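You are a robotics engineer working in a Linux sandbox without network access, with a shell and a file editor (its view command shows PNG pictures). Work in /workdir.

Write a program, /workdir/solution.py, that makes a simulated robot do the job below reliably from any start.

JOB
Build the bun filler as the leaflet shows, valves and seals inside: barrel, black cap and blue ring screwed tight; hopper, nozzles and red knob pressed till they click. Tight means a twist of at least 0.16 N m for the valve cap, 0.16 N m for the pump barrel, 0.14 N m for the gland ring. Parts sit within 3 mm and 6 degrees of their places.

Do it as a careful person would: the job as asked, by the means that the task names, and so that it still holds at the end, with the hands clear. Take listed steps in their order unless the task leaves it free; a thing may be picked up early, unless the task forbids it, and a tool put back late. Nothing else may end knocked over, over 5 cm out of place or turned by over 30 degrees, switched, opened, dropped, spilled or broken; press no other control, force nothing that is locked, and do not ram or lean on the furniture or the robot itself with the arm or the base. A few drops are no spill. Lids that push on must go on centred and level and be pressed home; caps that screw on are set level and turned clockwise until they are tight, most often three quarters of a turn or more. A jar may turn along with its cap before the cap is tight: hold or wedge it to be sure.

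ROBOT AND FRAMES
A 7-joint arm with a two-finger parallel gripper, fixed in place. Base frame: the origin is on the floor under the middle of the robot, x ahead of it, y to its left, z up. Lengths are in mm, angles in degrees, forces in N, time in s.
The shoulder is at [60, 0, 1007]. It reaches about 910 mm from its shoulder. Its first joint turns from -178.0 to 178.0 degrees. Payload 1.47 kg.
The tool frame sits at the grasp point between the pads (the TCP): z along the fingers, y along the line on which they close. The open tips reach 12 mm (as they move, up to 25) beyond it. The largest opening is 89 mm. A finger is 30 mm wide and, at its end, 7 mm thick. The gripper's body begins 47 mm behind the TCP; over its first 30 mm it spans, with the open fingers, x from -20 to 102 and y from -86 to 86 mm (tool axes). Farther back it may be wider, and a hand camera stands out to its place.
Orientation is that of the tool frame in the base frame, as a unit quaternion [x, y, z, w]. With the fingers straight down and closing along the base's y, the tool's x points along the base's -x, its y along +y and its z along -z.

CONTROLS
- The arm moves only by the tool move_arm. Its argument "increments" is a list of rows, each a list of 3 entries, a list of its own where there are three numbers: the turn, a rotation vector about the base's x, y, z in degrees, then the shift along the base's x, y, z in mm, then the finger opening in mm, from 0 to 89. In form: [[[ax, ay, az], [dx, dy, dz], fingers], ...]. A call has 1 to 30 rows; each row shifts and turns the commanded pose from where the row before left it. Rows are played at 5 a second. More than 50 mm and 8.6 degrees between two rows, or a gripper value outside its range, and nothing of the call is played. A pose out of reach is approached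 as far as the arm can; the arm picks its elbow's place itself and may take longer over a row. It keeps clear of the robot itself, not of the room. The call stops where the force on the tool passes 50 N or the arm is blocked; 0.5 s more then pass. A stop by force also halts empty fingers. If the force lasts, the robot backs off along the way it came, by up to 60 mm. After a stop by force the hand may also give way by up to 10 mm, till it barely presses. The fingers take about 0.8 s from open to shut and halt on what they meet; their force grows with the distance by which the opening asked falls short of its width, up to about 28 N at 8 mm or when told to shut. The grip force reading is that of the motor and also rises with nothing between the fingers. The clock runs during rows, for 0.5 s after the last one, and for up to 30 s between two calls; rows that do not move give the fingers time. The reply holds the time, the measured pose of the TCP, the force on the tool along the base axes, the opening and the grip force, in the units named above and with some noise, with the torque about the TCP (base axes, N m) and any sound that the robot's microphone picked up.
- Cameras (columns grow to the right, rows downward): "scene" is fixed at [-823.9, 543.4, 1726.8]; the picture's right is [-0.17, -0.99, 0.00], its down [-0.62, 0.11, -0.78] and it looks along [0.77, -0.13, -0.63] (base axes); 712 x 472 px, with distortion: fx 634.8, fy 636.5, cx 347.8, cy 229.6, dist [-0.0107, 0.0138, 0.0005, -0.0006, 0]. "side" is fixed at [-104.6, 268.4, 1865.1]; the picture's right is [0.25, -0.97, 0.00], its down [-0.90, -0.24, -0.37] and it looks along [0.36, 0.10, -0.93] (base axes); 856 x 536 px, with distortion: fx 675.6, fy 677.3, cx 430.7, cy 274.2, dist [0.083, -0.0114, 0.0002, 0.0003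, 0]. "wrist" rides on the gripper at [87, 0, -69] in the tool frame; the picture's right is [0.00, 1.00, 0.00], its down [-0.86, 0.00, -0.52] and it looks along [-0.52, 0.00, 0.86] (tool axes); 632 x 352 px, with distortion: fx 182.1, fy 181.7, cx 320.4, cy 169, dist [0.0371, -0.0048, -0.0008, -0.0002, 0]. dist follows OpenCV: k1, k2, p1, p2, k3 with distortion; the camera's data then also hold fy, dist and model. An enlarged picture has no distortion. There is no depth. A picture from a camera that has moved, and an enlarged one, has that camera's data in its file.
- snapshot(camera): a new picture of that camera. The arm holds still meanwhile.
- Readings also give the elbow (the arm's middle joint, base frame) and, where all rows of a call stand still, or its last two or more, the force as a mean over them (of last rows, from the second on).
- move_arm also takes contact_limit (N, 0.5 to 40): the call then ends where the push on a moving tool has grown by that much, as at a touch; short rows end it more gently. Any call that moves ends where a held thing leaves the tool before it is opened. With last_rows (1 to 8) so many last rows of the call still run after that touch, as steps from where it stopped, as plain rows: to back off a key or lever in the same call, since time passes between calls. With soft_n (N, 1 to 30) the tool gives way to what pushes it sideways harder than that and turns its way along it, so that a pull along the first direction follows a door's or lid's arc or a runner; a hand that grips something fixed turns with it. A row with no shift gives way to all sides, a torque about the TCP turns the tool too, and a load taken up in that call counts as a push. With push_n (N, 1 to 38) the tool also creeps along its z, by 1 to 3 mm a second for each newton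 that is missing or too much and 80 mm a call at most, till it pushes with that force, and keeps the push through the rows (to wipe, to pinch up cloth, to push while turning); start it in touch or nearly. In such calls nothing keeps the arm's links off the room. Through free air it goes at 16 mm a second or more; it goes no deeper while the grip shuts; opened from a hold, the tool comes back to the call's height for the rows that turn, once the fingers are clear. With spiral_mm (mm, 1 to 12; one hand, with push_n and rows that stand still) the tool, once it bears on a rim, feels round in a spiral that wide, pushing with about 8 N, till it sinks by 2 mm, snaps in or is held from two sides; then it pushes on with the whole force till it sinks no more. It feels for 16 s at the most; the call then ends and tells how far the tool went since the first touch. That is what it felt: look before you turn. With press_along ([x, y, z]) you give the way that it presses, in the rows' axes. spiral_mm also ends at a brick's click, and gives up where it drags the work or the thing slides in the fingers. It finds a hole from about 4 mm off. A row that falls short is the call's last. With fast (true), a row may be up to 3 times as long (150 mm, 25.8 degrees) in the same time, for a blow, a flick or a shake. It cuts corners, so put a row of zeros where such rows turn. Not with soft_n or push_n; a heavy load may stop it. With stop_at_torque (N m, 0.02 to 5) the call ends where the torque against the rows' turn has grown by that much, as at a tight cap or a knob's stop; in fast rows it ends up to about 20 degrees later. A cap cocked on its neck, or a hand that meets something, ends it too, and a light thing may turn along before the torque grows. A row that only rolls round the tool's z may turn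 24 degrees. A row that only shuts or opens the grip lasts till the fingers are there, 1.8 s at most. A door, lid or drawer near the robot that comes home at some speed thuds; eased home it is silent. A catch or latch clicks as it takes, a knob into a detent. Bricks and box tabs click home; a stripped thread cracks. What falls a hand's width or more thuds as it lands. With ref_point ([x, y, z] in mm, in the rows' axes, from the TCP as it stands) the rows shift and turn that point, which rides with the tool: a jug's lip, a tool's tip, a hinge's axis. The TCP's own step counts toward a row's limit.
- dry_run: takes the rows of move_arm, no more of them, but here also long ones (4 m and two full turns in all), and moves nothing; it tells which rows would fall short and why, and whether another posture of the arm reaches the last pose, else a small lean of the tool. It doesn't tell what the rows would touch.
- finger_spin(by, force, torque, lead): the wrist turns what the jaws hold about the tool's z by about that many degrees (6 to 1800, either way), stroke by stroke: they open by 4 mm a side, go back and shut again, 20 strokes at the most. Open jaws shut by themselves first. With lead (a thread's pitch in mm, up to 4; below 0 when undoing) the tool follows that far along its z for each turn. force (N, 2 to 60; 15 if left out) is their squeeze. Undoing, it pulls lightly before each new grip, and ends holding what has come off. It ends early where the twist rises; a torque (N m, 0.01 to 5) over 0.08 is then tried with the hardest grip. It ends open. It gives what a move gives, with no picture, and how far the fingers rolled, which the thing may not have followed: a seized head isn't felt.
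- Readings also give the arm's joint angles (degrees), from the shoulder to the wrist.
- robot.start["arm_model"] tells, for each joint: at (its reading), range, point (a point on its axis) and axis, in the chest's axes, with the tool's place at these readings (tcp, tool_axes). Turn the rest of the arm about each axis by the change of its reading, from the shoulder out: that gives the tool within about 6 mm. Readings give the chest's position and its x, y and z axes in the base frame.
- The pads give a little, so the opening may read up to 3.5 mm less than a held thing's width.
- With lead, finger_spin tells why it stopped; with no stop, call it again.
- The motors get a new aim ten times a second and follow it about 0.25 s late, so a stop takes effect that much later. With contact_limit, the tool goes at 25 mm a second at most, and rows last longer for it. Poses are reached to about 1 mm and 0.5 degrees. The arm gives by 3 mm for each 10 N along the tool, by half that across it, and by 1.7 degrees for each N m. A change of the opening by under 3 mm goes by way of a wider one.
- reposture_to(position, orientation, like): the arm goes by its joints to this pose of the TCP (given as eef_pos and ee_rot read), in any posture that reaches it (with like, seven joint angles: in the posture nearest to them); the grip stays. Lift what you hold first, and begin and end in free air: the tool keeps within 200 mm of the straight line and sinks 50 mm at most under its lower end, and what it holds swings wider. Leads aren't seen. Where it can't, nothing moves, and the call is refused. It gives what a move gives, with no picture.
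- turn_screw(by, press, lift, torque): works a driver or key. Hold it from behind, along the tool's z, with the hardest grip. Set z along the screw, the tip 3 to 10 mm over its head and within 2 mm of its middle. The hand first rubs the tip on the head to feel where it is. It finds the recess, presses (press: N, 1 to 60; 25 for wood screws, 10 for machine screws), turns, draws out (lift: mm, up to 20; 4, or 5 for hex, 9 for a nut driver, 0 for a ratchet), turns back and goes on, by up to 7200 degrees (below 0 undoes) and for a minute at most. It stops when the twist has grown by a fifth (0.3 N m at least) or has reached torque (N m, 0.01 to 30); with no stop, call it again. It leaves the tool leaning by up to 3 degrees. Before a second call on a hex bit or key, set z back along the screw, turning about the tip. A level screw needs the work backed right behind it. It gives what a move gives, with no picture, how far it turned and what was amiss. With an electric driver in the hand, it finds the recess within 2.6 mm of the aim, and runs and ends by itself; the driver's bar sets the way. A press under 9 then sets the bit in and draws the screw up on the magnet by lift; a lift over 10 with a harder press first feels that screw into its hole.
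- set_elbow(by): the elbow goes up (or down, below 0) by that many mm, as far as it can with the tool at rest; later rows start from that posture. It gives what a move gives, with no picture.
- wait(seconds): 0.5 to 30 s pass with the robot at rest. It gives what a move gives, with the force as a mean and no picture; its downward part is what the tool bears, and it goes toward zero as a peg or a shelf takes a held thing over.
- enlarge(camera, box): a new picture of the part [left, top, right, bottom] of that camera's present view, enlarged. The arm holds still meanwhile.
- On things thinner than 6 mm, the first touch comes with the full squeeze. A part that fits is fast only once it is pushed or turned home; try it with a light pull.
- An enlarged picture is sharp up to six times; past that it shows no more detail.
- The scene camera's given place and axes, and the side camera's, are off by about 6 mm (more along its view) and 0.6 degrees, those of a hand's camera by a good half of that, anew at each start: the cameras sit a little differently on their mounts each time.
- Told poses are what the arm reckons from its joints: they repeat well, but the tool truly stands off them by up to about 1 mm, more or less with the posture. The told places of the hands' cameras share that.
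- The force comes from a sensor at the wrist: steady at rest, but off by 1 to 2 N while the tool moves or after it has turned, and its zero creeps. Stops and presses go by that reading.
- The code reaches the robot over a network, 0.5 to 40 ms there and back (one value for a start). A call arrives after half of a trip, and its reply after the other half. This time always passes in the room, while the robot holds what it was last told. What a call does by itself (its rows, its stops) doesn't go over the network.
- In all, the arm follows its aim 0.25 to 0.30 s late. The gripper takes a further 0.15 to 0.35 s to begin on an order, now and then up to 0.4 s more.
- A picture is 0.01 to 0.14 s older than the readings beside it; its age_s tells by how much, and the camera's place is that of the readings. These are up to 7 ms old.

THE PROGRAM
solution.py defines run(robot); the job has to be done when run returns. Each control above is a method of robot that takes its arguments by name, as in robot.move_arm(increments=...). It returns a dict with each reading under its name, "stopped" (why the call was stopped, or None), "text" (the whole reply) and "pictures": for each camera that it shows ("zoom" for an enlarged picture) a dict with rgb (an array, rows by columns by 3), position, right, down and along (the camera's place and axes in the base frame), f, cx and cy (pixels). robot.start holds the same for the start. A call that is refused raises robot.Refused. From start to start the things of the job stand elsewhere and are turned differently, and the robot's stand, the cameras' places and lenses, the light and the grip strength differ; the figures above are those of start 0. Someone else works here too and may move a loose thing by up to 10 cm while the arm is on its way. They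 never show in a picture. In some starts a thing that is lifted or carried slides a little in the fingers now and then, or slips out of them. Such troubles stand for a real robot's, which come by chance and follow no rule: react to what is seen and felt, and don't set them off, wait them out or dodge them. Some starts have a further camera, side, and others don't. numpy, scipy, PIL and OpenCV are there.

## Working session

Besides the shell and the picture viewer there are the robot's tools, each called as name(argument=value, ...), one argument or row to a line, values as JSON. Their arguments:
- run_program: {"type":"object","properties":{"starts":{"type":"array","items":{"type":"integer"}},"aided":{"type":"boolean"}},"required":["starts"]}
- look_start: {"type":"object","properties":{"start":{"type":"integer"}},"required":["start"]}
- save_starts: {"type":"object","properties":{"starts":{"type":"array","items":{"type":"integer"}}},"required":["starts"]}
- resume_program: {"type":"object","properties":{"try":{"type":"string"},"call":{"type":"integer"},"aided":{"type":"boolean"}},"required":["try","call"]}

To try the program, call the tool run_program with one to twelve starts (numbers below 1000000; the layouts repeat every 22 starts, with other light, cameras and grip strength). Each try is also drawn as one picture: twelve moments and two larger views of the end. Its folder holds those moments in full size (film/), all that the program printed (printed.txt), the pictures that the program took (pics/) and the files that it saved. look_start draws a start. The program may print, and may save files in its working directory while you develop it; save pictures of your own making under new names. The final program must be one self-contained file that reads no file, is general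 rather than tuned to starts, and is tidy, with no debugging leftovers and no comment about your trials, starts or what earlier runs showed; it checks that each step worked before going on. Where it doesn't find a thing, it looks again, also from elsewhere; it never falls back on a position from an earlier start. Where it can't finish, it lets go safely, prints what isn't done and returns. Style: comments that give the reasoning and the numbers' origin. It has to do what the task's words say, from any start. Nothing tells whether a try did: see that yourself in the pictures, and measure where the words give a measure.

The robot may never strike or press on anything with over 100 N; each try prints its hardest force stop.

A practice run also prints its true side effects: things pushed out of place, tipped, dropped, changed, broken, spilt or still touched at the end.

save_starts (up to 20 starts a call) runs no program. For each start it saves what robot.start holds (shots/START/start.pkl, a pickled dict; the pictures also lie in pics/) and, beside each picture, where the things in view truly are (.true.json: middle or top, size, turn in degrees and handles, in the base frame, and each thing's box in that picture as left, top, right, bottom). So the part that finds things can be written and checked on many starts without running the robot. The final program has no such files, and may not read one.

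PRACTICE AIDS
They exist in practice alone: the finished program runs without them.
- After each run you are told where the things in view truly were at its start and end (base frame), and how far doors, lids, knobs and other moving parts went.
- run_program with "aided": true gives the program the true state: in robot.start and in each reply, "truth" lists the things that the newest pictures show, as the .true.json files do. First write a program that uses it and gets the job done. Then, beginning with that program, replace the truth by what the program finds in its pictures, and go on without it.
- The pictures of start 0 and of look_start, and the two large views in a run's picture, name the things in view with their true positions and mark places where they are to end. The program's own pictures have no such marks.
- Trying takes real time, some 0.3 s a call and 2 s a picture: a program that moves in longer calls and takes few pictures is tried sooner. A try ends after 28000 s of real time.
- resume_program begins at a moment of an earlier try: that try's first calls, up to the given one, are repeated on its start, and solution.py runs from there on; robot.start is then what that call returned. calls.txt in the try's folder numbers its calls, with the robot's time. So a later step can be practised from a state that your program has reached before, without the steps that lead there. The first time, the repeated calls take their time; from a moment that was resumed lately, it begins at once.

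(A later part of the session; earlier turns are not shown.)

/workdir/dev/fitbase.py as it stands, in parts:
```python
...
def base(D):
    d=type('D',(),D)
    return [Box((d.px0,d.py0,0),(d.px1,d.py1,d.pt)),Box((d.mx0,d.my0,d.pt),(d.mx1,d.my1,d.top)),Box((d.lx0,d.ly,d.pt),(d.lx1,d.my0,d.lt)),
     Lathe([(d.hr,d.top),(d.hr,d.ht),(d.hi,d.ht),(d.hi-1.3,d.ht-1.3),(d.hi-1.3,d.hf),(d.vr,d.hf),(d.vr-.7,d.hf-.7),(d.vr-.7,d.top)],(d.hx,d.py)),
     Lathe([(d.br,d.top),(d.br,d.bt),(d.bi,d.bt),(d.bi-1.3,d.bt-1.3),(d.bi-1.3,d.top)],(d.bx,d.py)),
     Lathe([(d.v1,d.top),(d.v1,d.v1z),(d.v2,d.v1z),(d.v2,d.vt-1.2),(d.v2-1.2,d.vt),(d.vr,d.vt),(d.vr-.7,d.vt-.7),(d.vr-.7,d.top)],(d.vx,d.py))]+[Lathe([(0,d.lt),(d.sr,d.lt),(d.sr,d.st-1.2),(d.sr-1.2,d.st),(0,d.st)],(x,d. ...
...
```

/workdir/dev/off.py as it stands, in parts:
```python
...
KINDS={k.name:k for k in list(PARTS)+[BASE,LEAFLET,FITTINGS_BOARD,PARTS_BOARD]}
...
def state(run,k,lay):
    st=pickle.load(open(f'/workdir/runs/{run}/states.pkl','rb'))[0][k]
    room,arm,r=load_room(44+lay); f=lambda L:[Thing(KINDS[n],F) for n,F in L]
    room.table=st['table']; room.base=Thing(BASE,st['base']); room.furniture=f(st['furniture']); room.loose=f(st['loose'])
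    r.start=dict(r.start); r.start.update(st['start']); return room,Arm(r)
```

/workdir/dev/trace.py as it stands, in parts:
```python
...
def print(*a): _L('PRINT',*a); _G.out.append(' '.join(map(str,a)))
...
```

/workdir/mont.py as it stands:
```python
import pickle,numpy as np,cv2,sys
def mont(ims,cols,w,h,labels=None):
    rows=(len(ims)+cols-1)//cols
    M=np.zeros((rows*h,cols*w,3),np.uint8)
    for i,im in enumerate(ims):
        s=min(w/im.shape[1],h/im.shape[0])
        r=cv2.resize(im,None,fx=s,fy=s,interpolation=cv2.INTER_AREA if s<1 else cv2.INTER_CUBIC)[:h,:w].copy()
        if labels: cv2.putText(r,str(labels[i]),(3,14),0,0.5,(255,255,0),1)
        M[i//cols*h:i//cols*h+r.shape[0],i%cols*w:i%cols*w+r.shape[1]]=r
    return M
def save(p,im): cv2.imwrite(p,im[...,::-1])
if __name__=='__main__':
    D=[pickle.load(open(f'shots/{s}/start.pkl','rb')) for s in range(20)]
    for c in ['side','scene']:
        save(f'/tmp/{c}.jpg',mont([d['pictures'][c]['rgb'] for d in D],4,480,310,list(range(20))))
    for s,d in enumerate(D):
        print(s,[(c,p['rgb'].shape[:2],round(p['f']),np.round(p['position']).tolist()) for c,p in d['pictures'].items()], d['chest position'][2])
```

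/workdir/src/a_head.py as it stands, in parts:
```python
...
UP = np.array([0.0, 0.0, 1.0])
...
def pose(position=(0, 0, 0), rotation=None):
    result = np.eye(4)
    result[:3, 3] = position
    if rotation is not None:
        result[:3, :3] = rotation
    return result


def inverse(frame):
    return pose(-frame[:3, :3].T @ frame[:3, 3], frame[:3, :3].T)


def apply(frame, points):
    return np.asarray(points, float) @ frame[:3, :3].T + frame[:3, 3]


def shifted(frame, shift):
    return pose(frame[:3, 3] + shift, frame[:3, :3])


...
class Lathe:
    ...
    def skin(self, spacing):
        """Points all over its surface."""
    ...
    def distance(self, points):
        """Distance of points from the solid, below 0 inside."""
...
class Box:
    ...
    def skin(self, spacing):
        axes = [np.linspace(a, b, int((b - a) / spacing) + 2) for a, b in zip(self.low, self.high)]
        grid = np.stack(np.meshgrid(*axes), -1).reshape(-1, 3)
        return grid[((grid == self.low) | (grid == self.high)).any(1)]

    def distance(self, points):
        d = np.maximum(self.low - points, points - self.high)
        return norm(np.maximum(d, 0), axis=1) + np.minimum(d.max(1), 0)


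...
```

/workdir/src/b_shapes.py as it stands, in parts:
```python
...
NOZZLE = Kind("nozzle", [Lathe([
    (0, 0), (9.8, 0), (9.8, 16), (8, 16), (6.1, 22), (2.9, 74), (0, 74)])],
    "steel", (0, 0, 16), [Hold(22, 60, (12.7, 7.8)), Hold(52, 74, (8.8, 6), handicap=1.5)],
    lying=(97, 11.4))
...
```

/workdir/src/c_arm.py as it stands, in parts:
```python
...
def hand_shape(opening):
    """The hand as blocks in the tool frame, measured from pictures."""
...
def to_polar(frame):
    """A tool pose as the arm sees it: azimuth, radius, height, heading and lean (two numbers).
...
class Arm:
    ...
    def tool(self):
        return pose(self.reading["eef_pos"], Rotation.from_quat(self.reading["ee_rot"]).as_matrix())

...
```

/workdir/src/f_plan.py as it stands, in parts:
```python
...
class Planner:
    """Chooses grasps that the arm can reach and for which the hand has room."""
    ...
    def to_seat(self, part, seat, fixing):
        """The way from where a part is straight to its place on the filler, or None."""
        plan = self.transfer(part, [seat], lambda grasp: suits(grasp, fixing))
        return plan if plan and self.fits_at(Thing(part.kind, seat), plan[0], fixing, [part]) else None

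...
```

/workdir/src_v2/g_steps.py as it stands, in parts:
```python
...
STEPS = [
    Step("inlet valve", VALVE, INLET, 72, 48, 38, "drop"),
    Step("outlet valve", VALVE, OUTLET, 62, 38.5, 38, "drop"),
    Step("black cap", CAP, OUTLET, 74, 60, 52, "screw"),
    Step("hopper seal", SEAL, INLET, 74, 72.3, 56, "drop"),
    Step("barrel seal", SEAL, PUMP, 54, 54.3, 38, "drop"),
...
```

```bash
cd /workdir && ./L 019_start80 236 258 | grep -E "fit#|> |PRINT" | cut -c1-190;  ./L 019_start81 270 292 | grep -E "fit#|> |PRINT" | cut -c1-190; grep -h " take " runs/019*/log.txt | grep "fit#" | sed -E 's/.* take (.*) pics.*score ([0-9.]+).*/\1 \2/' | sort | awk '{k=$1; if(NF>2)k=$2; a[k]=a[k]" "$NF} END{for(k in a)print k,a[k]}' | sed 's/ 0\./ /g'
```

```text
240   fit#33 inspect seal pics [61,63] score 0.70 moved [0.4,0.2,0.3] foot [68.7,647.6,755.5] tilt 0.5 ERR [-0.5,-1.0,1.2] true tilt 0
240  > to_seat p0 g[0.0,0.0,24.6] c0.0 take [89.0,648.0,780.0,-20.0,0.0,0.0] o51 c0.4 put [54.0,617.0,837.0,0.0,0.0,0.0] o51 c0.3
244   fit#34 take seal pics [65] score 0.00 moved [0.0,0.0,0.0] foot [68.7,647.6,755.5] tilt 0.5 ERR [-0.5,-1.0,1.2] true tilt 0
244 PRINT At the hopper seal: the seal has been moved.
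252   fit#35 inspect seal pics [66,68] score 0.70 moved [-0.2,-0.0,0.1] foot [68.6,647.6,755.5] tilt 0.4 ERR [-0.6,-1.0,1.2] true tilt 0
252  > to_seat p0 g[0.0,0.0,24.6] c0.0 take [89.0,648.0,780.0,-20.0,0.0,0.0] o51 c0.4 put [54.0,617.0,837.0,0.0,0.0,0.0] o51 c0.3
256   fit#36 take seal pics [70] score 0.00 moved [0.0,0.0,0.0] foot [68.6,647.6,755.5] tilt 0.4 ERR [-0.6,-1.0,1.2] true tilt 0
256 PRINT At the hopper seal: the seal has been moved.
274   fit#45 inspect seal pics [73,75] score 0.76 moved [-0.4,0.4,0.2] foot [46.7,582.3,756.5] tilt 0.2 ERR [-0.2,-1.7,2.3] true tilt 0
274  > to_seat p0 g[0.0,0.0,24.6] c0.0 take [91.0,583.0,781.0,30.0,0.0,0.0] o51 c0.3 put [52.0,543.0,820.0,10.0,0.0,0.0] o51 c0.3
278   fit#46 take seal pics [77] score 0.00 moved [0.0,0.0,0.0] foot [46.7,582.3,756.5] tilt 0.2 ERR [-0.2,-1.7,2.3] true tilt 0
278 PRINT At the barrel seal: the seal has been moved.
286   fit#47 inspect seal pics [78,80] score 0.75 moved [-0.0,-0.0,0.2] foot [46.7,582.3,756.7] tilt 0.1 ERR [-0.2,-1.7,2.5] true tilt 0
286  > to_seat p0 g[0.0,0.0,24.6] c0.0 take [91.0,583.0,781.0,30.0,0.0,0.0] o51 c0.3 put [52.0,543.0,820.0,10.0,0.0,0.0] o51 c0.3
290   fit#48 take seal pics [82] score 0.00 moved [0.0,0.0,0.0] foot [46.7,582.3,756.7] tilt 0.1 ERR [-0.2,-1.7,2.5] true tilt 0
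290 PRINT At the barrel seal: the seal has been moved.
barrel  53 63 68 70 70 70 71 72 73
cap  04 57 58 58 64 64 65 66 66
hopper  51 68 74 75 77 78 79
lid  80 82 82 83 84 84 85
piston  65 67 68 70 70 71
ring  00 63 64 64 67 70 74 75 76 76 80
knob  52 58 64 67 72 75
seal  00 00 00 00 00 00 00 00 00 00 00 00 00 00 00 00 00 00 00 00 00 00 00 00 64 64 68 68 69 70 75 76 77 79 79 79 81 82
valve  58 61 61 62 63 65 65 66 66 67 69 69 72 74 75 75 78
nozzle  49 51 51 51 52 52 53 54 54 54 55 55 55 56 61 61 61 62 65 66 66 67 69 70 73 77
```

```bash
cd /workdir && python dev/fits.py 019_start80 33 34 && sed -n '/^def in_sight/,/^class Search/p' src/d_vision.py
```

```text
def in_sight(points, eye, things):
    """Which points the things don't hide from the eye."""
    seen, rays = np.ones(len(points), bool), unit(points - eye)
    for thing in things:
        way, back = thing.middle - eye, inverse(thing.frame)
        near = seen & (way @ way - (rays @ way) ** 2 < thing.kind.radius ** 2)
        if near.any():
            seen[near] = ~hidden_by(thing.kind.solids, apply(back, points[near]), apply(back, eye))
    return seen


class Picture:
    """An enlarged picture of the hand camera.

    told is the camera's pose as the robot tells it. mount is shared by all pictures: by how
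    much the camera sits off that (shift, turn) and its focal length is off (per cent).
    screens are the hand and what it held, as they stood then.
    """

    def __init__(self, data, told, mount, screens):
        self.told, self.mount, self.screens = told, mount, screens
        self.focal = data["f"]
        self.centre = np.array([data["cx"], data["cy"]]) - 0.5  # told from the first pixel's corner
        self.rgb = cv2.GaussianBlur(np.asarray(data["rgb"], np.uint8), (0, 0), 0.8)
        self.size = np.array(self.rgb.shape[1::-1])
        self.edges = {}

    def camera(self, mount=None):
        mount = self.mount if mount is None else mount
        return self.told @ pose(mount[:3], turn(mount[3:6]))

    @property
    def eye(self):
        return apply(self.told, self.mount[:3])

    def projection(self, mount=None):
        """The 3 x 4 matrix that takes a point to its pixel times its depth, and its depth."""
        mount = self.mount if mount is None else mount
        focal = self.focal * (1 + mount[6] / 100)
        lens = np.array([[focal, 0, self.centre[0]], [0, focal, self.centre[1]], [0, 0, 1]])
        return lens @ inverse(self.camera(mount))[:3]

    def project(self, points, mount=None):
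        """Pixels and depths of points."""
        q = apply(self.projection(mount), points)
        depth = np.maximum(q[..., 2], 1e-3)
        return q[..., :2] / depth[..., None], depth

    def inside(self, pixels, border=0):
        return ((pixels >= border) & (pixels <= self.size - 1 - border)).all(-1)

    def covers(self, point, radius):
        """Whether any of a ball is in the picture."""
        pixel, depth = self.project(point)
        return depth > 20 and self.inside(pixel, -radius * self.focal / depth)

    def sees(self, points, others=(), border=0):
        """Which points are in the picture and hidden by neither the hand nor the other things."""
        seen = self.inside(self.project(points)[0], border)
        seen[seen] = in_sight(points[seen], self.eye, self.screens + list(others))
        return seen

    def shows(self, colour, points):
        pixels = np.clip(self.project(points)[0], 0, self.size - 1).round().astype(int)
        return has_colour(self.rgb[pixels[:, 1], pixels[:, 0]], colour)

    def outline(self, thing, gap):
        """A thing's visible edges, about gap pixels apart: own points, pixels and directions."""
        spacing = max(gap * norm(thing.middle - self.eye) / self.focal, thing.kind.radius / 60)
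        points, tangents = visible_lines(thing.kind.solids, apply(inverse(thing.frame), self.eye), spacing)
        pixels = self.project(apply(thing.frame, points))[0]
        ahead = self.project(apply(thing.frame, points + 0.1 * tangents))[0]
        return points, pixels, unit(ahead - pixels)

    def edge_maps(self, reach):
        """For each direction, at half size: the best such edge within reach pixels, 0 to 255."""
        if reach not in self.edges:
            gx, gy = (cv2.Sobel(self.rgb, cv2.CV_32F, *way, scale=0.25) for way in ((1, 0), (0, 1)))
            xx, xy, yy = (gx * gx).sum(2), (gx * gy).sum(2), (gy * gy).sum(2)
            step, across = np.sqrt(xx + yy), np.arctan2(2 * xy, xx - yy) / 2
            # Only the crest of an edge counts, or a glint would pass for a wide band of edges.
            v, u = np.indices(step.shape, np.float32)
            beside = [cv2.remap(step, u + k * np.cos(across), v + k * np.sin(across), cv2.INTER_LINEAR)
                      for k in (-1, 1)]
            crest = 255 * strength(step) * (step >= np.maximum(*beside))
            maps = []
            for k in range(DIRECTIONS):
                layer = crest * np.maximum(np.cos(2 * (across - k * np.pi / DIRECTIONS)), 0) ** 2
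                # An edge counts the less the farther off it is, and half at the full reach.
                for distance in range(1, reach + 1):
                    layer = np.maximum(layer, cv2.dilate(layer, None) * 0.5 ** ((2 * distance - 1) / reach ** 2))
                maps.append(layer[::2, ::2].astype(np.uint8))
            self.edges[reach] = np.array(maps)
        return self.edges[reach]

    def unexplained(self, known):
        """At half size: where the picture shows neither the hand nor edges of known things."""
        free = np.ones(self.rgb[::2, ::2].shape[:2], np.uint8)
        for thing in self.screens + list(known):
            for solid in thing.kind.solids:
                pixels, depths = self.project(apply(thing.frame, solid.lines(UP, 2)[0]))
                pixels = np.int32(np.round(pixels[depths > 10] / 2))
                # Parts may stand on the base's blocks, on the boards and in their holders.
                if thing.kind.support and (isinstance(solid, Box) or thing.kind.height < 20):
                    free[tuple(pixels[self.inside(2 * pixels)].T[::-1])] = 0
                elif len(pixels):
                    cv2.fillConvexPoly(free, cv2.convexHull(pixels), 0)
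        free = cv2.erode(free, None)
        free[[0, -1]] = free[:, [0, -1]] = 0  # all that is outside is looked up here
        return free


class EdgeMatch:
    """The picture's edges that lie near a thing's expected edges: within a few times blur (mm)."""

    def __init__(self, picture, thing, others, blur):
        self.picture = picture
        self.blur = max(blur * picture.focal / picture.project(thing.middle)[1], 1.2)  # in pixels
        points, pixels, along = picture.outline(thing, 5)
        seen = picture.sees(apply(thing.frame, points), others, 3)
        self.share = seen.mean() if len(seen) else 0.0
        self.points, self.pixels, along = points[seen], pixels[seen], along[seen]
        self.across = along[:, ::-1] * [1, -1]
        if not seen.any():
            return
        reach = int(2.5 * self.blur) + 4
        offsets = np.arange(-reach, reach + 1.0)
        grid = self.pixels[:, None] + offsets[:, None] * self.across[:, None]
        colours = np.mean([cv2.remap(picture.rgb, (grid + k * along[:, None]).astype(np.float32), None,
                                     cv2.INTER_LINEAR, borderMode=cv2.BORDER_REPLICATE)
                           for k in (-1.5, 0, 1.5)], 0)
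        steps = norm(colours[:, 2:] - colours[:, :-2], axis=2)
        before, here, after = steps[:, :-2], steps[:, 1:-1], steps[:, 2:]
        peak = (here > before) & (here >= after)
        # A parabola through three samples puts each peak between the pixels.
        bend = np.minimum(before - 2 * here + after, -1e-6)
        self.places = offsets[2:-2] + np.where(peak, 0.5 * (before - after) / bend, 0)
        self.strengths = np.where(peak, strength(here), 0)

    def travel(self, frame, mount=None):
        """How far each expected edge has moved across itself with the thing at this pose."""
        pixels = self.picture.project(apply(frame, self.points), mount)[0]
        return ((pixels - self.pixels) * self.across).sum(1)

    def pair(self, travel=0):
        """For each expected edge: the way to the best edge near it, and how good that one is."""
        ways = self.places - np.reshape(travel, (-1, 1))
        worth = self.strengths * np.exp(-0.5 * (ways / self.blur) ** 2)
        best = np.arange(len(ways)), worth.argmax(1)
        return ways[best], worth[best]


def match_edges(thing, pictures, others, blur):
    matches = [EdgeMatch(picture, thing, others, blur) for picture in pictures
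               if picture.covers(thing.middle, thing.kind.radius)]
    return [match for match in matches if len(match.points) >= 12]


def likeness(thing, pictures, others=()):
    """Which share of a thing's edges the pictures show; less if a blue or red one isn't so."""
    others = [other for other in others if other is not thing]
    total = weight = 0.0
    for match in match_edges(thing, pictures, others, SHAPE_ERROR):
        score = match.pair()[1].mean()
        if thing.kind.colour in ("blue", "red"):
            skin = apply(thing.frame, thing.kind.skin[::5])
            skin = skin[match.picture.sees(skin, others)]
            # Glints, shade and the rim's mixed pixels take up to half of it.
            score *= min(1, 2 * match.picture.shows(thing.kind.colour, skin).sum() / max(len(skin), 1))
        total, weight = total + match.share * score, weight + match.share
    return total / (weight + 0.03)


def fit(thing, pictures, slack, others=(), blur=4.0, mount_slack=None):
    """Moves a thing until its edges lie on those in the pictures, and returns it as a new Thing.

    slack has one row for each way in which the thing is free: a shift and a turn about its
    middle (six numbers), of the size by which it is likely to be off. blur: from how far (mm)
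    edges pull at first; it halves from round to round. With mount_slack the camera's mount is
    fitted too.
    """
    others = [other for other in others if other is not thing]
    slack = np.array(slack, float)
    mount, first_mount = pictures[0].mount, pictures[0].mount.copy()
    x = np.zeros(len(slack) + (0 if mount_slack is None else len(mount)))

    def state(x):
        motion = x[:len(slack)] @ slack
        frame = shifted(turned_about(thing.middle, turn(motion[3:])) @ thing.frame, motion[:3])
        return frame, first_mount + (0 if mount_slack is None else x[len(slack):] * mount_slack)

    for blur in np.geomspace(blur, SHAPE_ERROR, int(np.log2(blur / SHAPE_ERROR)) + 2):
        matches = match_edges(Thing(thing.kind, state(x)[0]), pictures, others, blur)
        for _ in range(5):
            states = [state(x)] + [state(x + 1e-3 * e) for e in np.eye(len(x))]
            normal, right = np.eye(len(x)), -x
            for match in matches:
                travel, *nudged = (match.travel(*s) for s in states)
                slope = (np.array(nudged) - travel) / 1e-3
                ways, worth = match.pair(travel)
                # Neighbouring samples err alike, so about four of them make one measurement.
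                weighted = slope * worth / (4 * match.blur ** 2)
                normal, right = normal + weighted @ slope.T, right + weighted @ ways
            x = x + np.linalg.solve(normal, right)
        mount[:] = state(x)[1]
    result = Thing(thing.kind, state(x)[0])
    result.score = likeness(result, pictures, others)
    return result


def freedom(shift=(0, 0, 0), rotation=(0, 0, 0), axes=np.eye(3)):
    """The slack for fit: likely errors along and about three axes (columns); 0 holds it fixed."""
    rows = np.kron(np.eye(2), axes.T) * np.append(shift, rotation)[:, None]
    return rows[rows.any(1)]


@lru_cache(maxsize=4096)
def sketch(kind, view):
    """A fixed number of points, and tangents, of the edges seen from a rough direction."""
    points, tangents = visible_lines(kind.solids, kind.middle + 350 * unit(view), kind.radius / 12)
    chosen = np.linspace(0, len(points) - 1, 64 if kind in PARTS else 160).round().astype(int)
    return points[chosen], tangents[chosen]


def resting(kind, tilt, height, yaw):
    """A pose on a level support at z = 0, with the kind's probe over the origin."""
    rotation = turn(yaw * UP) @ turn([-tilt, 0, 0])
    return pose(np.append(-(rotation @ kind.probe)[:2], height), rotation)


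class Search:
```

View /tmp/m.jpg

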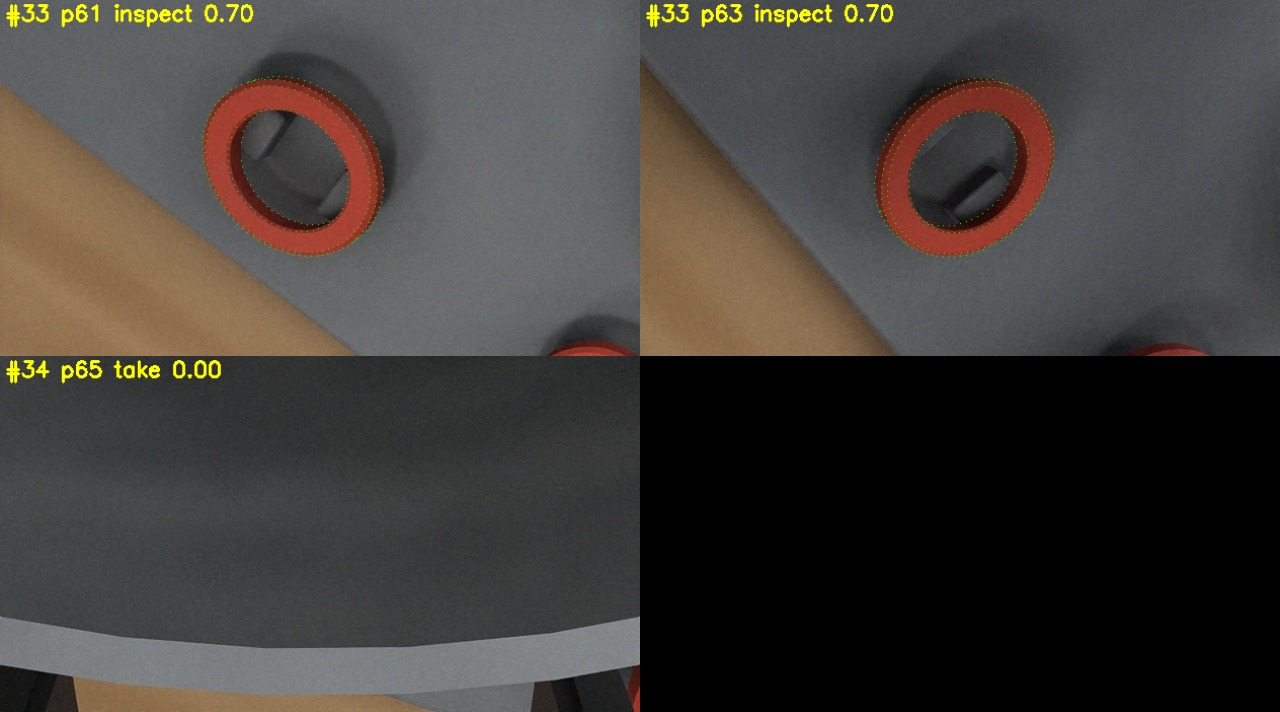

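```bash
cd /workdir && ./L 019_start78 786 870 | grep -vE "^8[0-9][0-9] m [0-9][0-9] |fit#.*base" | cut -c1-170 | awk 'NR<=62'; ./L 019_start75 508 540 | cut -c1-260
```

```text
786 m 1 [378.5,434.9,853.3] F [0.1,-0.3,-0.7] w 10.4 27.7
787 m 1 [378.3,435.0,850.8] F [0.0,-0.1,-0.4] w 10.4 27.1
788 m 1 [378.1,434.9,849.3] F [0.3,0.0,-0.4] w 10.4 28.0
789 m 1 [378.2,433.9,847.3] F [0.0,0.3,-0.6] w 10.4 27.7
790 m 1 [378.2,434.9,845.5] F [0.2,-0.4,-0.2] w 10.4 27.5
791 m 1 [378.3,435.0,844.4] F [-0.4,-0.6,2.1] w 10.4 28.1
792 m 1 [378.1,434.9,843.6] F [0.9,-0.6,2.5] w 10.4 28.3
792  > lower short 0.2 off [0.0,0.2]
793 m 1 [378.3,434.9,843.2] F [0.1,-0.5,3.6] w 10.4 28.0
794 m 1 [377.9,434.7,841.7] F [1.0,-0.5,3.1] w 10.4 28.0
795 m 1 [378.0,435.1,841.2] F [-0.2,-1.3,4.8] w 10.4 28.0
796 m 1 [377.9,435.2,840.9] F [0.3,-1.2,5.3] w 10.4 28.2
797 m 1 [378.3,435.0,840.4] F [-0.3,-0.8,6.4] w 10.4 27.6
798 m 1 [378.2,435.0,840.2] F [0.4,-0.8,7.9] w 10.4 27.9
799 m 1 [378.3,435.1,840.2] F [-0.4,-1.4,9.8] w 10.4 27.8
800 m 1 [378.3,435.1,840.1] F [-0.8,-2.5,11.6] w 10.4 28.2
801 m 1 [378.4,435.2,840.1] F [-1.1,-3.0,13.2] w 10.4 27.8
802 m 1 [378.5,435.3,840.1] F [-1.7,-2.7,16.1] w 10.4 28.3
803 m 1 [378.5,435.4,840.1] F [-2.3,-3.3,17.8] w 10.4 27.7
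804 m 1 [378.4,435.4,840.1] F [-0.5,-1.5,18.2] w 10.4 28.2
805 m 1 [378.4,435.4,840.0] F [-1.0,-2.3,20.1] w 10.4 27.8
806 m 1 [378.4,435.4,840.0] F [-0.8,-0.8,21.1] w 10.4 27.8
807 m 1 [378.3,435.4,839.9] F [0.5,0.3,23.2] w 10.4 28.6
808 m 1 [378.3,435.3,839.9] F [0.2,-0.1,24.8] w 10.4 28.0
808  > lower short 9.3 off [0.2,0.4]
809 m 1 [377.6,433.8,839.7] F [2.2,3.1,12.9] w 10.4 28.4
810 m 1 [377.4,433.5,839.7] F [3.4,3.5,6.1] w 10.4 27.7
811 m 1 [377.3,433.3,839.8] F [2.1,2.8,4.1] w 10.4 27.8
812 m 1 [377.1,433.4,839.9] F [3.2,3.9,2.2] w 10.4 28.5
813 m 1 [377.0,433.2,839.9] F [3.6,4.5,0.6] w 10.4 27.7
814 m 1 [377.0,433.2,839.9] F [1.8,3.1,0.0] w 10.4 28.1
815 m 1 [376.7,432.9,840.0] F [3.3,4.1,-1.6] w 10.4 27.7
816 m 1 [376.8,432.8,840.0] F [2.4,3.7,-1.6] w 10.4 28.6
817 m 1 [376.7,432.5,840.0] F [2.4,3.9,-2.6] w 10.4 27.8
818 m 1 [376.4,432.0,840.3] F [2.7,3.5,-4.1] w 10.4 27.9
819 m 1 [376.2,431.9,840.4] F [2.3,2.5,-4.0] w 10.4 27.9
820 m 1 [375.7,431.2,840.5] F [1.8,2.9,-5.1] w 10.4 28.1
821 m 1 [376.3,432.6,841.2] F [-0.1,-0.1,-4.6] w 10.4 28.2
822 m 1 [377.5,433.8,843.1] F [-1.2,-0.4,-1.8] w 10.4 27.7
823 m 1 [377.5,433.9,843.1] F [-1.2,-0.7,1.6] w 10.4 27.7
823  > lower short 3.2 off [0.5,0.7]
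824 m 1 [377.4,433.5,843.0] F [-0.3,1.6,1.7] w 10.4 27.8
825 m 1 [377.3,433.4,843.0] F [-0.2,0.7,0.8] w 10.4 27.6
825  > resists_pull True
825  > press True
826 m 2 [377.3,433.4,842.9] F [-0.1,0.5,0.1] w 25.9 0.0
827 m 7 [378.0,436.1,888.1] F [-0.2,-0.1,-0.1] w 25.9 0.1
829 m 5 [271.6,467.6,980.3] F [0.2,0.2,-0.4] w 25.9 0.1
833 m 8 [460.1,339.7,1016.4] F [0.1,-0.1,-0.3] w 25.9 0.1
835   fit#118 inspect nozzle pics [189,191] score 0.56 moved [-1.0,-1.3,6.7] foot [378.7,435.4,776.0] tilt 4.2 ERR [-0.1,-1.0,-0.3] true tilt 4
835   fit#119 check_neighbours nozzle pics [192] score 0.44 moved [-0.3,-0.0,0.0] foot [599.6,302.5,745.3] tilt 1.1 ERR [-0.9,-0.8,-1.9] true tilt 0
835  > to_seat p-20 g[3.6,0.0,50.9] c2.1 take [54.0,539.0,827.0,7.0,-2.0,16.0] o28 c0.3 put [54.0,543.0,827.0,-0.0,0.0,20.0] o28 c0.0 cpu 16.4
837 m 6 [384.3,446.1,945.3] F [0.0,0.2,0.0] w 28.0 0.1
839   fit#120 take nozzle pics [193] score 0.55 moved [-0.1,-1.1,0.1] foot [378.5,434.3,776.1] tilt 4.2 ERR [-0.2,-2.1,-0.2] true tilt 4
841 m 1 [378.1,434.2,826.8] F [0.1,-0.2,-0.1] w 28.0 0.0
842 m 2 [378.1,434.1,826.6] F [-0.3,-0.7,0.1] w 12.8 27.9
843 m 1 [378.1,434.2,826.6] F [-0.4,-0.6,2.2] w 12.8 27.3
844 m 1 [378.0,434.0,825.8] F [-0.4,-0.8,3.3] w 12.8 28.0
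845 m 1 [378.0,434.0,825.6] F [-0.5,-1.3,4.3] w 12.8 28.1
846 m 1 [378.1,434.2,825.2] F [-1.1,-1.9,5.5] w 12.8 27.7
847 m 1 [378.8,434.8,824.3] F [-0.9,-1.8,7.0] w 12.8 28.1
848 m 1 [378.8,434.8,824.2] F [-1.5,-1.2,7.6] w 12.8 28.1
508 m 1 [430.7,394.2,916.3] F [-0.3,-0.1,-0.1] w 43.2 26.9
509 m 1 [430.5,394.3,914.3] F [-0.2,-0.1,-0.1] w 43.2 26.9
510 m 1 [430.4,394.2,912.0] F [-0.1,0.1,-0.2] w 43.2 26.9
511 m 1 [430.4,394.4,910.7] F [0.0,0.1,0.0] w 43.2 26.8
512 m 1 [430.8,393.7,908.6] F [0.0,0.1,-0.1] w 43.2 27.1
513 m 1 [430.4,394.5,906.3] F [-0.1,0.1,0.0] w 43.2 27.0
514 m 1 [430.8,393.8,904.4] F [-0.1,0.3,0.1] w 43.2 26.8
515 m 1 [430.1,394.5,902.0] F [-0.2,0.0,-0.2] w 43.2 27.0
516 m 1 [430.8,393.7,900.1] F [-0.1,0.2,0.0] w 43.2 27.0
517 m 1 [430.4,394.4,898.3] F [-0.1,-0.1,0.1] w 43.2 27.3
518 m 1 [430.6,394.4,897.4] F [-0.8,-0.7,1.8] w 43.2 27.1
519 m 1 [430.6,394.4,897.4] F [-0.7,-0.7,2.6] w 43.2 27.1
520 m 1 [430.6,394.4,897.4] F [-1.2,-0.9,4.1] w 43.2 26.7
520  > lower short 0.8 off [0.0,0.1]
520  > lower short 3.0 off [0.0,0.0]
521 m 1 [430.6,394.4,897.4] F [-0.5,-0.5,2.6] w 42.8 27.4
522 m 1 [430.6,394.3,897.4] F [-0.1,2.1,0.4] w 42.8 26.5
523     . finger 0 by=720 forc=25 torq=0.28 lead=2 [431.0,394.8,895.3] F [0.2,0.8,-0.1] w 42.8 26.2 !! fingers rolled: 376.0 strokes: 8 stopped: the arm has no room for the strokes
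523  > screw False
524 m 2 [431.0,394.8,895.3] F [0.4,0.9,-0.1] w 60.0 0.1
525 m 7 [431.4,394.2,940.2] F [0.0,0.8,-0.3] w 60.0 0.1
526 m 5 [429.7,396.3,950.1] F [0.4,0.9,0.0] w 60.0 0.1 !! out of reach,approached as far as the arm can: row 2 (row 2: joint 7 at its end (1 is at the shoulder); short
527   DRY would fall short: row 2,3,4,5,6,7,8,9,10,11,12,13,14,15,16,17,18,19,20 (row 2: joint 7 at its end (1 is at the shoulder); short by 8.0 mm and 8.0 degrees; another posture of the arm reaches 
528   DRY would fall short: row 2,3,4,5,6,7,8,9,10,11,12,13,14,15,16,17,18,19,20,21 (row 2: joint 7 at its end (1 is at the shoulder); short by 8.0 mm and 7.0 degrees; another posture of the arm reach
529   DRY would fall short: row 2,3,4,5,6,7,8,9,10,11,12,13,14,15,16,17,18,19,20 (row 2: joint 7 at its end (1 is at the shoulder); short by 8.0 mm and 8.0 degrees; another posture of the arm reaches 
530   DRY would fall short: row 2,3,4,5,6,7,8,9,10,11,12,13,14,15,16,17,18,19,20,21 (row 2: joint 7 at its end (1 is at the shoulder); short by 8.0 mm and 7.0 degrees; another posture of the arm reach
531 m 5 [428.4,396.4,958.7] F [0.1,0.8,-0.1] w 60.0 0.1 !! out of reach,approached as far as the arm can: row 2 (row 2: joint 7 at its end (1 is at the shoulder); short
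532   DRY would fall short: row 2,3,4,5,6,7,8,9,10,11,12,13,14,15,16,17,18,19,20 (row 2: joint 7 at its end (1 is at the shoulder); short by 8.0 mm and 7.0 degrees; another posture of the arm reaches 
533   DRY would fall short: row 2,3,4,5,6,7,8,9,10,11,12,13,14,15,16,17,18,19,20,21 (row 2: joint 7 at its end (1 is at the shoulder); short by 7.0 mm and 7.0 degrees; another posture of the arm reach
534   DRY would fall short: row 2,3,4,5,6,7,8,9,10,11,12,13,14,15,16,17,18,19,20 (row 2: joint 7 at its end (1 is at the shoulder); short by 8.0 mm and 7.0 degrees; another posture of the arm reaches 
535   DRY would fall short: row 2,3,4,5,6,7,8,9,10,11,12,13,14,15,16,17,18,19,20,21 (row 2: joint 7 at its end (1 is at the shoulder); short by 7.0 mm and 7.0 degrees; another posture of the arm reach
535 PRINT At the blue ring: the arm has no way to where it should go.
536 m 5 [427.3,395.4,994.8] F [0.3,0.7,-0.2] w 60.0 0.0 !! out of reach,approached as far as the arm can: row 3 (row 3: joint 7 at its end (1 is at the shoulder); short
537   DRY would fall short: row 2,3,4,5,6,7,8,9,10,11,12,13,14,15,16,17,18,19,20 (row 2: joint 7 at its end (1 is at the shoulder); short by 4.0 mm and 7.0 degrees; another posture of the arm reaches 
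538   DRY would fall short: row 2,3,4,5,6,7,8,9,10,11,12,13,14,15,16,17,18,19,20,21 (row 2: joint 7 at its end (1 is at the shoulder); short by 4.0 mm and 7.0 degrees; another posture of the arm reach
539   DRY would fall short: row 2,3,4,5,6,7,8,9,10,11,12,13,14,15,16,17,18,19,20 (row 2: joint 7 at its end (1 is at the shoulder); short by 4.0 mm and 7.0 degrees; another posture of the arm reaches 
540   DRY would fall short: row 2,3,4,5,6,7,8,9,10,11,12,13,14,15,16,17,18,19,20,21 (row 2: joint 7 at its end (1 is at the shoulder); short by 4.0 mm and 7.0 degrees; another posture of the arm reach
```

```bash
cd /workdir && ./L 019_start75 522 527 q | cut -c1-220 | sed -E 's/ F \[[^]]*\]//'; grep -h "finger" runs/019*/log.txt runs/016*/log.txt | sed -E 's/.*(q \[[^]]*\]).*rolled: ([-0-9.]+) strokes: ([0-9]+)(.{0,30}).*/\1 \2 \3 \4/' | sed 's/\.0//g; s/, /,/g' | head -24; ./L 019_start78 770 786 | grep -E "fit#|> " | cut -c1-190;  ./L 019_start78 848 1200 | grep -E "inspect nozzle|> press|heard|> resists" | cut -c1-150 | head -12; python dev/fits.py 019_start78 116 118 120
```

```text
 522  746.5     . move_a 1 [430.6, 394.3, 897.4] w 42.8 26.5 q [57, 17, -12, 106, 4, 56, -3]
 523  798.0     . finger 0 by=720 forc=25 torq=0.28 lead=2 [431.0, 394.8, 895.3] w 42.8 26.2 q [106, 80, -102, 100, 78, 100, 176] !! fingers rolled: 376.0 strokes: 8 stopped: the arm has no room for th
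 523  798.0  > screw False cpu 0.0
 524  799.5     . move_a 2 [431.0, 394.8, 895.3] w 60.0 0.1 q [106, 80, -102, 100, 78, 100, 176]
 525  801.6     . move_a 7 [431.4, 394.2, 940.2] w 60.0 0.1 q [98, 92, -119, 96, 89, 119, 175]
 526  803.5     . move_a 5 [429.7, 396.3, 950.1] w 60.0 0.1 q [98, 91, -120, 95, 89, 119, 175] !! out of reach, approached as far as the arm can: row 2 (row 2: joint 7 at its end (1 is at the shoulder);
 527  803.5   DRY would fall short: row 2, 3, 4, 5, 6, 7, 8, 9, 10, 11, 12, 13, 14, 15, 16, 17, 18, 19, 20 (row 2: joint 7 at its end (1 is at the shoulder); short by 8.0 mm and 8.0 degrees; another posture of the arm re
q [25,20,24,116,-11,46,8] 720 6 
q [27,19,22,118,-10,44,11] 342 5  stopped: the twist at the wri
q [31,19,26,110,-9,52,6] 720 6 
q [34,19,22,110,-8,53,22] 365 5  stopped: the twist at the wri
q [30,18,27,108,-10,56,7] 720 6 
q [26,19,32,108,-12,56,-36] 367 5  stopped: the twist at the wri
q [63,25,-25,110,13,46,171] 720 5 
q [43,23,-3,111,1,44,18] 373 5  stopped: the twist at the wri
q [69,21,-25,108,11,52,172] 720 5 
q [54,19,-8,108,3,51,13] 373 5  stopped: the twist at the wri
q [106,80,-102,100,78,100,176] 376 8  stopped: the arm has no room 
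q [0,25,52,107,-22,57,-168] -360 3 
q [26,18,22,108,-7,54,1] 720 5 
q [26,18,22,107,-6,54,-1] 349 5  stopped: the twist at the wri
q [43,26,26,109,-14,48,9] 720 6 
q [38,27,31,108,-17,49,-16] 388 5  stopped: the twist at the wri
q [36,20,26,109,-10,53,7] 720 6 
q [35,20,27,109,-11,53,-1] 343 5  stopped: the twist at the wri
q [34,18,28,108,-9,55,7] 720 6 
q [35,18,26,108,-8,55,12] 333 5  stopped: the twist at the wri
q [30,17,30,122,-13,42,10] 720 6 
q [24,18,36,123,-16,41,-37] 356 5  stopped: the twist at the wri
q [26,11,27,121,-6,49,4] 720 6 
q [22,12,31,121,-9,49,-47] 356 5  stopped: the twist at the wri
773   fit#112 take nozzle pics [185] score 0.54 moved [-0.4,-0.4,0.0] foot [716.3,150.3,746.1] tilt 0.4 ERR [-0.3,-0.8,-1.1] true tilt 0
779   fit#113 check_hold nozzle pics [186] score 0.63 moved [0.1,0.3,0.1] foot [378.8,435.6,959.9] tilt 1.7 ERR [0.1,-0.6,-1.3] true tilt 1
779  > check_hold in hand [-0.6,-0.4,-0.1] axis [1.9,0.5,-0.2]
780   fit#114 hover base pics [187] score 0.59 moved [-0.1,-1.1,0.0] foot [380.5,384.2,739.2] tilt 0.0 ERR [-0.9,-1.8,62.5] true tilt 0
783   fit#115 check_hold nozzle pics [188] score 0.56 moved [0.2,0.3,0.1] foot [379.1,433.7,794.3] tilt 0.8 ERR [0.2,-1.0,-1.9] true tilt 2
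783  > check_hold in hand [-0.6,-0.4,-0.2] axis [2.5,0.7,-0.2]
783   fit#116 line_up base pics [188] score 0.46 moved [-0.1,-0.0,0.0] foot [380.4,384.1,739.2] tilt 0.0 ERR [-1.0,-1.9,62.5] true tilt 0
854  > press True
864   fit#122 inspect nozzle pics [194,196] score 0.58 moved [-0.6,-0.5,4.3] foot [378.7,435.5,773.5] tilt 1.7 ERR [-0.2,-0.5,0.2] true tilt 2
895  > press True
905   fit#130 inspect nozzle pics [202,204] score 0.58 moved [0.0,0.7,4.0] foot [378.7,435.2,773.2] tilt 1.4 ERR [-0.5,-1.2,0.0] true tilt 1
923  > press True
933   fit#134 inspect nozzle pics [207,209] score 0.57 moved [0.0,0.1,3.8] foot [378.6,435.1,773.0] tilt 0.6 ERR [-0.5,-1.1,-0.2] true tilt 1
966  > press True
976   fit#142 inspect nozzle pics [215,217] score 0.57 moved [0.4,0.4,4.1] foot [378.6,435.2,773.3] tilt 1.3 ERR [-0.1,-0.6,0.1] true tilt 1
993  > press True
1003   fit#146 inspect nozzle pics [220,222] score 0.58 moved [-0.3,-0.2,3.6] foot [378.6,435.2,772.8] tilt 0.9 ERR [-1.0,-1.3,-0.4] true tilt 1
1037  > press True
1047   fit#154 inspect nozzle pics [228,230] score 0.58 moved [0.4,1.0,4.1] foot [378.6,435.2,773.3] tilt 0.9 ERR [-0.3,-1.1,0.1] true tilt 1
```

View /tmp/m.jpg

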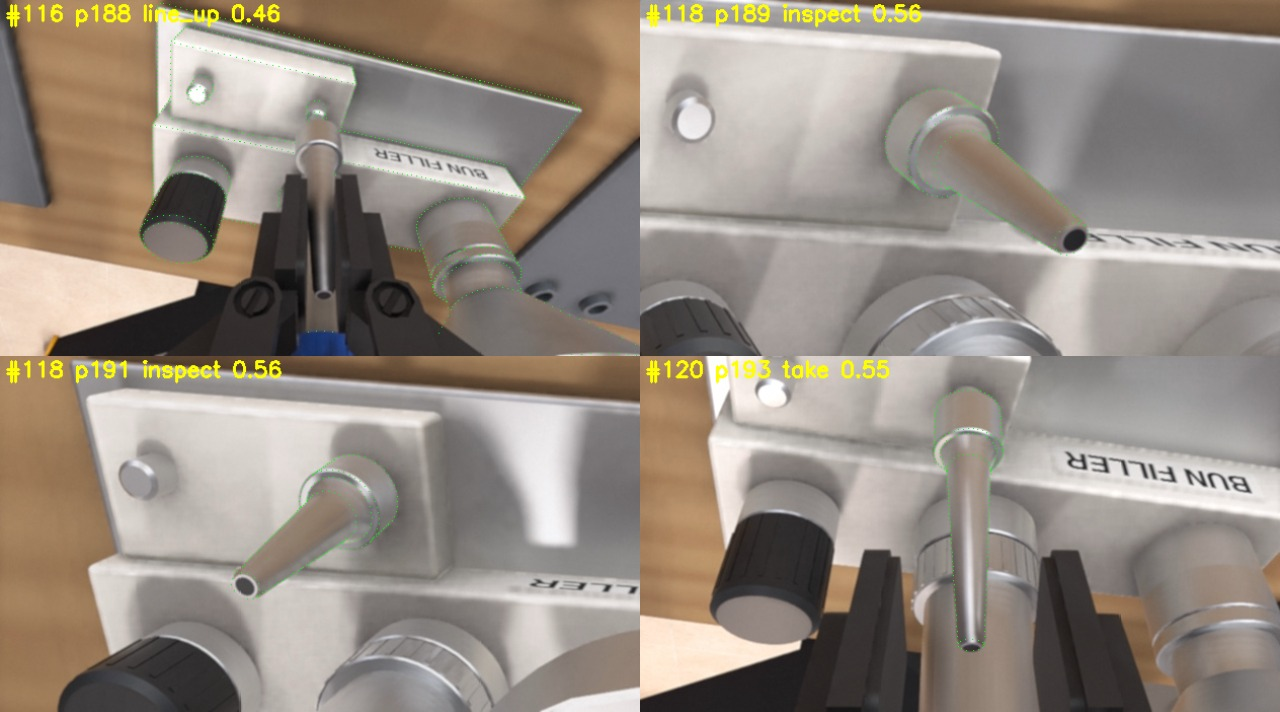

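```bash
cd /workdir; for d in runs/019*/ runs/016*/; do grep -h -B1 "finger 0 by=720" $d/log.txt | grep -E " q \[" | sed -E 's/.*\. (move|fing).*q \[[^,]*, [^,]*, ([^,]*), [^,]*, [^,]*, [^,]*, ([^]]*)\].*/\1 \2,\3/' | tr '\n' ' ' | sed 's/move /| /g; s/fing /> /g'; echo; done;  ./L 019_start78 765 772 | grep to_seat; cat > /tmp/t.py <<'E'
exec(open('/workdir/dev/off.py').read())
room,arm=state('019_start78',11,12); room.base.kind=KINDS['base11']; pl=Planner(arm,room)
part=[t for t in room.loose if t.kind is NOZZLE][0]; st=STEPS[11]
g,take,put=pl.to_seat(part,room.base.frame@pose((*st.port,st.rest)),st.fixing); print(g.pitch,put.tool[:3,3],to_polar(put.tool))
for dz in (0,3,7):
    T=shifted(put.tool,-dz*UP)
    print(dz,[(i,j,round(float(d),1)) for i,b in enumerate(hand_shape(10)) for j,s in enumerate(room.base.kind.solids) for d in [s.distance(apply(inverse(room.base.frame)@T,b.skin(3))).min()] if d<6])
E
python /tmp/t.py
```

```text
| 32,10 > 24,8 | 24,8 > 22,11 | 29,7 > 26,6 > 22,22 | 33,8 > 27,7 > 32,-36 
| 6,2 > -25,171 > -3,18 | 0,0 > -25,172 > -8,13 | -12,-3 > -102,176 > 52,-168 > 22,1 > 22,-1 
| 25,9 > 26,9 > 31,-16 | 26,6 > 26,7 > 27,-1 | 31,7 > 28,7 > 26,12 
| 42,14 > 30,10 > 36,-37 | 30,5 > 27,4 > 31,-47 | 30,3 > 27,2 > 30,-39 
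> 17,7 > 14,19 | 18,6 > 20,7 > 20,8 | 20,6 > 21,7 > 26,-23 
| 13,4 > 14,5 > 12,16 
| -1,0 > -24,171 > -22,116 
> -18,172 > -8,119 | 10,4 > -15,175 > 15,7 | 15,4 > 16,5 > 15,9 

> 23,10 > 23,10 > 23,6 > 23,7 | 27,6 > 26,5 > 23,24 
| 33,12 > 20,6 > 14,18 | 12,3 > 16,4 > 17,5 | 23,5 > 20,5 > 17,20 
| 27,7 > 26,8 | 26,8 > 25,16 | 33,5 > 28,4 > 32,-51 | 32,4 > 27,3 > 30,-41 
| 17,7 > 15,7 > 14,7 | 16,5 > 14,5 > 21,-36 | 11,3 > 13,3 > 18,-29 
| 15,6 > 14,6 > 13,9 | 19,7 > 17,5 > 16,6 | 13,4 > 15,4 > 13,19 
> 8,3 > 9,10 | 15,5 > 16,6 > 14,18 
| 20,-3 > 18,-4 | 19,-2 > 19,-3 | 28,0 > 22,0 > 22,-48 
769  > to_seat p-6 g[2.6,0.0,67.4] c1.4 take [13.0,676.0,813.0,-0.0,0.0,6.0] o26 c0.0 put [54.0,542.0,844.0,10.0,-1.0,6.0] o26 c0.4 cpu 10.8
-6 [379.73381985 437.86503481 843.58585648] [ 53.86267387 542.17663567 843.58585648   9.95232541  -1.03697208
   5.90971141]
0 []
3 [(16, 16, 3.8)]
7 [(16, 16, -0.2)]
```

```bash
cd /workdir && ./L 019_start66 680 700 | grep -E "> to_seat|check_hold in"; ./L 019_start66 706 752 | grep -v "fit#.*base" | cut -c1-150; grep -h "DONE 1[12]" runs/019*/log.txt | awk '{$1=$2=$3="";print}' | sed 's/cpu.*//' | tr '\n' ' '
```

```text
688  > to_seat p0 g[0.0,0.0,41.9] c0.0 take [83.0,574.0,789.0,0.0,-0.0,0.0] o42 c0.0 put [64.0,568.0,947.0,0.0,0.0,0.0] o42 c0.0
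699  > check_hold in hand [-0.1,0.0,-0.4] axis [0.3,-0.1,-0.0]
706 m 1 [311.1,509.2,954.8] F [-0.3,-0.3,-0.2] w 26.0 27.9
707 m 1 [311.0,509.2,953.4] F [-0.1,0.0,-0.5] w 26.0 28.0
708 m 1 [312.1,508.7,950.7] F [-0.2,0.0,-0.9] w 26.0 27.5
709 m 1 [311.6,509.2,949.1] F [-0.2,0.2,-0.5] w 26.0 27.0
710 m 1 [311.3,509.1,947.6] F [-0.3,-0.2,-0.5] w 26.0 28.3
711 m 1 [311.5,509.1,946.3] F [-0.5,0.1,1.9] w 26.0 27.7
711  > lower short 0.2 off [-0.1,-0.1]
712 m 1 [311.9,510.0,945.5] F [-0.7,-0.5,3.5] w 26.0 27.3
713 m 1 [311.9,509.9,945.5] F [-0.2,0.8,5.3] w 26.0 27.7
714 m 1 [311.9,509.9,945.5] F [-0.3,0.2,6.5] w 26.0 27.6
715 m 1 [311.8,509.8,945.5] F [0.4,2.2,7.2] w 26.0 28.3
716 m 1 [311.8,509.8,945.5] F [0.1,1.4,8.6] w 26.0 27.5
716  > lower short 7.2 off [0.3,0.7]
717 m 1 [311.8,509.6,945.5] F [0.5,1.9,5.8] w 26.0 27.7
718 m 1 [311.8,509.6,945.5] F [0.2,1.0,3.3] w 26.0 28.5
719 m 1 [311.5,509.3,945.5] F [0.2,0.7,2.6] w 26.0 27.5
720 m 1 [311.2,508.3,945.5] F [0.6,1.6,0.5] w 26.0 28.4 !! heard: pop
720  > press False
721 m 2 [311.3,508.4,945.5] F [0.1,0.2,-0.2] w 41.6 0.0
722 m 7 [311.5,508.6,991.2] F [-0.1,0.1,0.1] w 41.6 0.1
724 m 6 [390.7,430.3,1093.1] F [0.1,0.2,0.1] w 41.6 0.1
728 m 7 [200.6,524.8,1093.1] F [-0.2,-0.1,0.7] w 41.6 0.1
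730   fit#104 inspect lid pics [171,173] score 0.76 moved [-0.4,-0.7,0.6] foot [311.1,508.6,903.3] tilt 0.2 ERR [-1.8,0.2,0.7] true tilt 0
730  > to_seat p0 g[0.0,0.0,41.9] c0.0 take [64.0,567.0,945.0,-0.0,0.0,0.0] o42 c0.0 put [64.0,568.0,947.0,0.0,0.0,0.0] o42 c0.0
732 m 6 [312.2,508.7,989.8] F [-0.1,-0.1,0.1] w 41.6 0.0
733 m 3 cont=6 [311.1,508.8,989.9] F [-0.3,0.2,-0.2] w 41.6 0.1
734   fit#105 take lid pics [175] score 0.84 moved [0.1,0.4,0.3] foot [311.2,508.9,903.6] tilt 0.2 ERR [-1.6,0.6,1.0] true tilt 0
735 m 12 cont=6 [311.3,508.7,945.8] F [0.0,-0.5,-0.1] w 41.6 0.1
736 m 2 [311.3,508.6,945.8] F [0.3,-0.7,0.0] w 26.0 27.7
737 m 1 [311.3,508.6,945.8] F [0.2,-1.1,2.2] w 26.0 28.0
738 m 1 [311.5,509.1,946.0] F [-0.3,-0.4,3.9] w 26.0 28.2 !! heard: snap
738  > lower short 8.2 off [0.2,0.5]
739 m 1 [311.5,509.1,946.0] F [0.6,2.2,1.8] w 26.0 28.1
740 m 1 [311.5,509.1,946.0] F [1.3,-0.8,2.6] w 26.0 27.7
741 m 1 [311.5,509.1,946.0] F [0.5,-0.2,0.6] w 26.0 28.1
741  > press True
742 m 2 [311.5,509.1,946.0] F [0.1,-0.2,-0.1] w 41.6 0.1
743 m 7 [311.2,509.3,991.4] F [-0.1,0.1,-0.1] w 41.6 0.1
745 m 6 [390.2,430.4,1093.6] F [-0.3,-0.8,0.1] w 41.6 0.0
749 m 7 [200.3,525.2,1092.0] F [-0.1,-0.6,-0.4] w 41.6 0.0
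751   fit#107 inspect lid pics [176,178] score 0.76 moved [0.0,-0.5,0.8] foot [311.3,509.0,903.5] tilt 0.2 ERR [-1.6,0.7,-0.1] true tilt 0
751   DONE 10 [0.5,0.8,0.2]
751 ==== STEP 11 first nozzle
   11 [0.8, 1.9, 1.3]    12 [1.5, 1.3, 2.2]    11 [0.5, -0.0, 1.2]    12 [0.4, 0.8, 0.4]    11 [1.1, 0.9, 2.9]    12 [0.1, 0.6, 0.7]    11 [0.6, 0.9, 0.9]    12 [1.5, 0.6, 3.2]    11 [0.6, 1.3, 1.0]    12 [0.8, 1.0, 1.2] 
```

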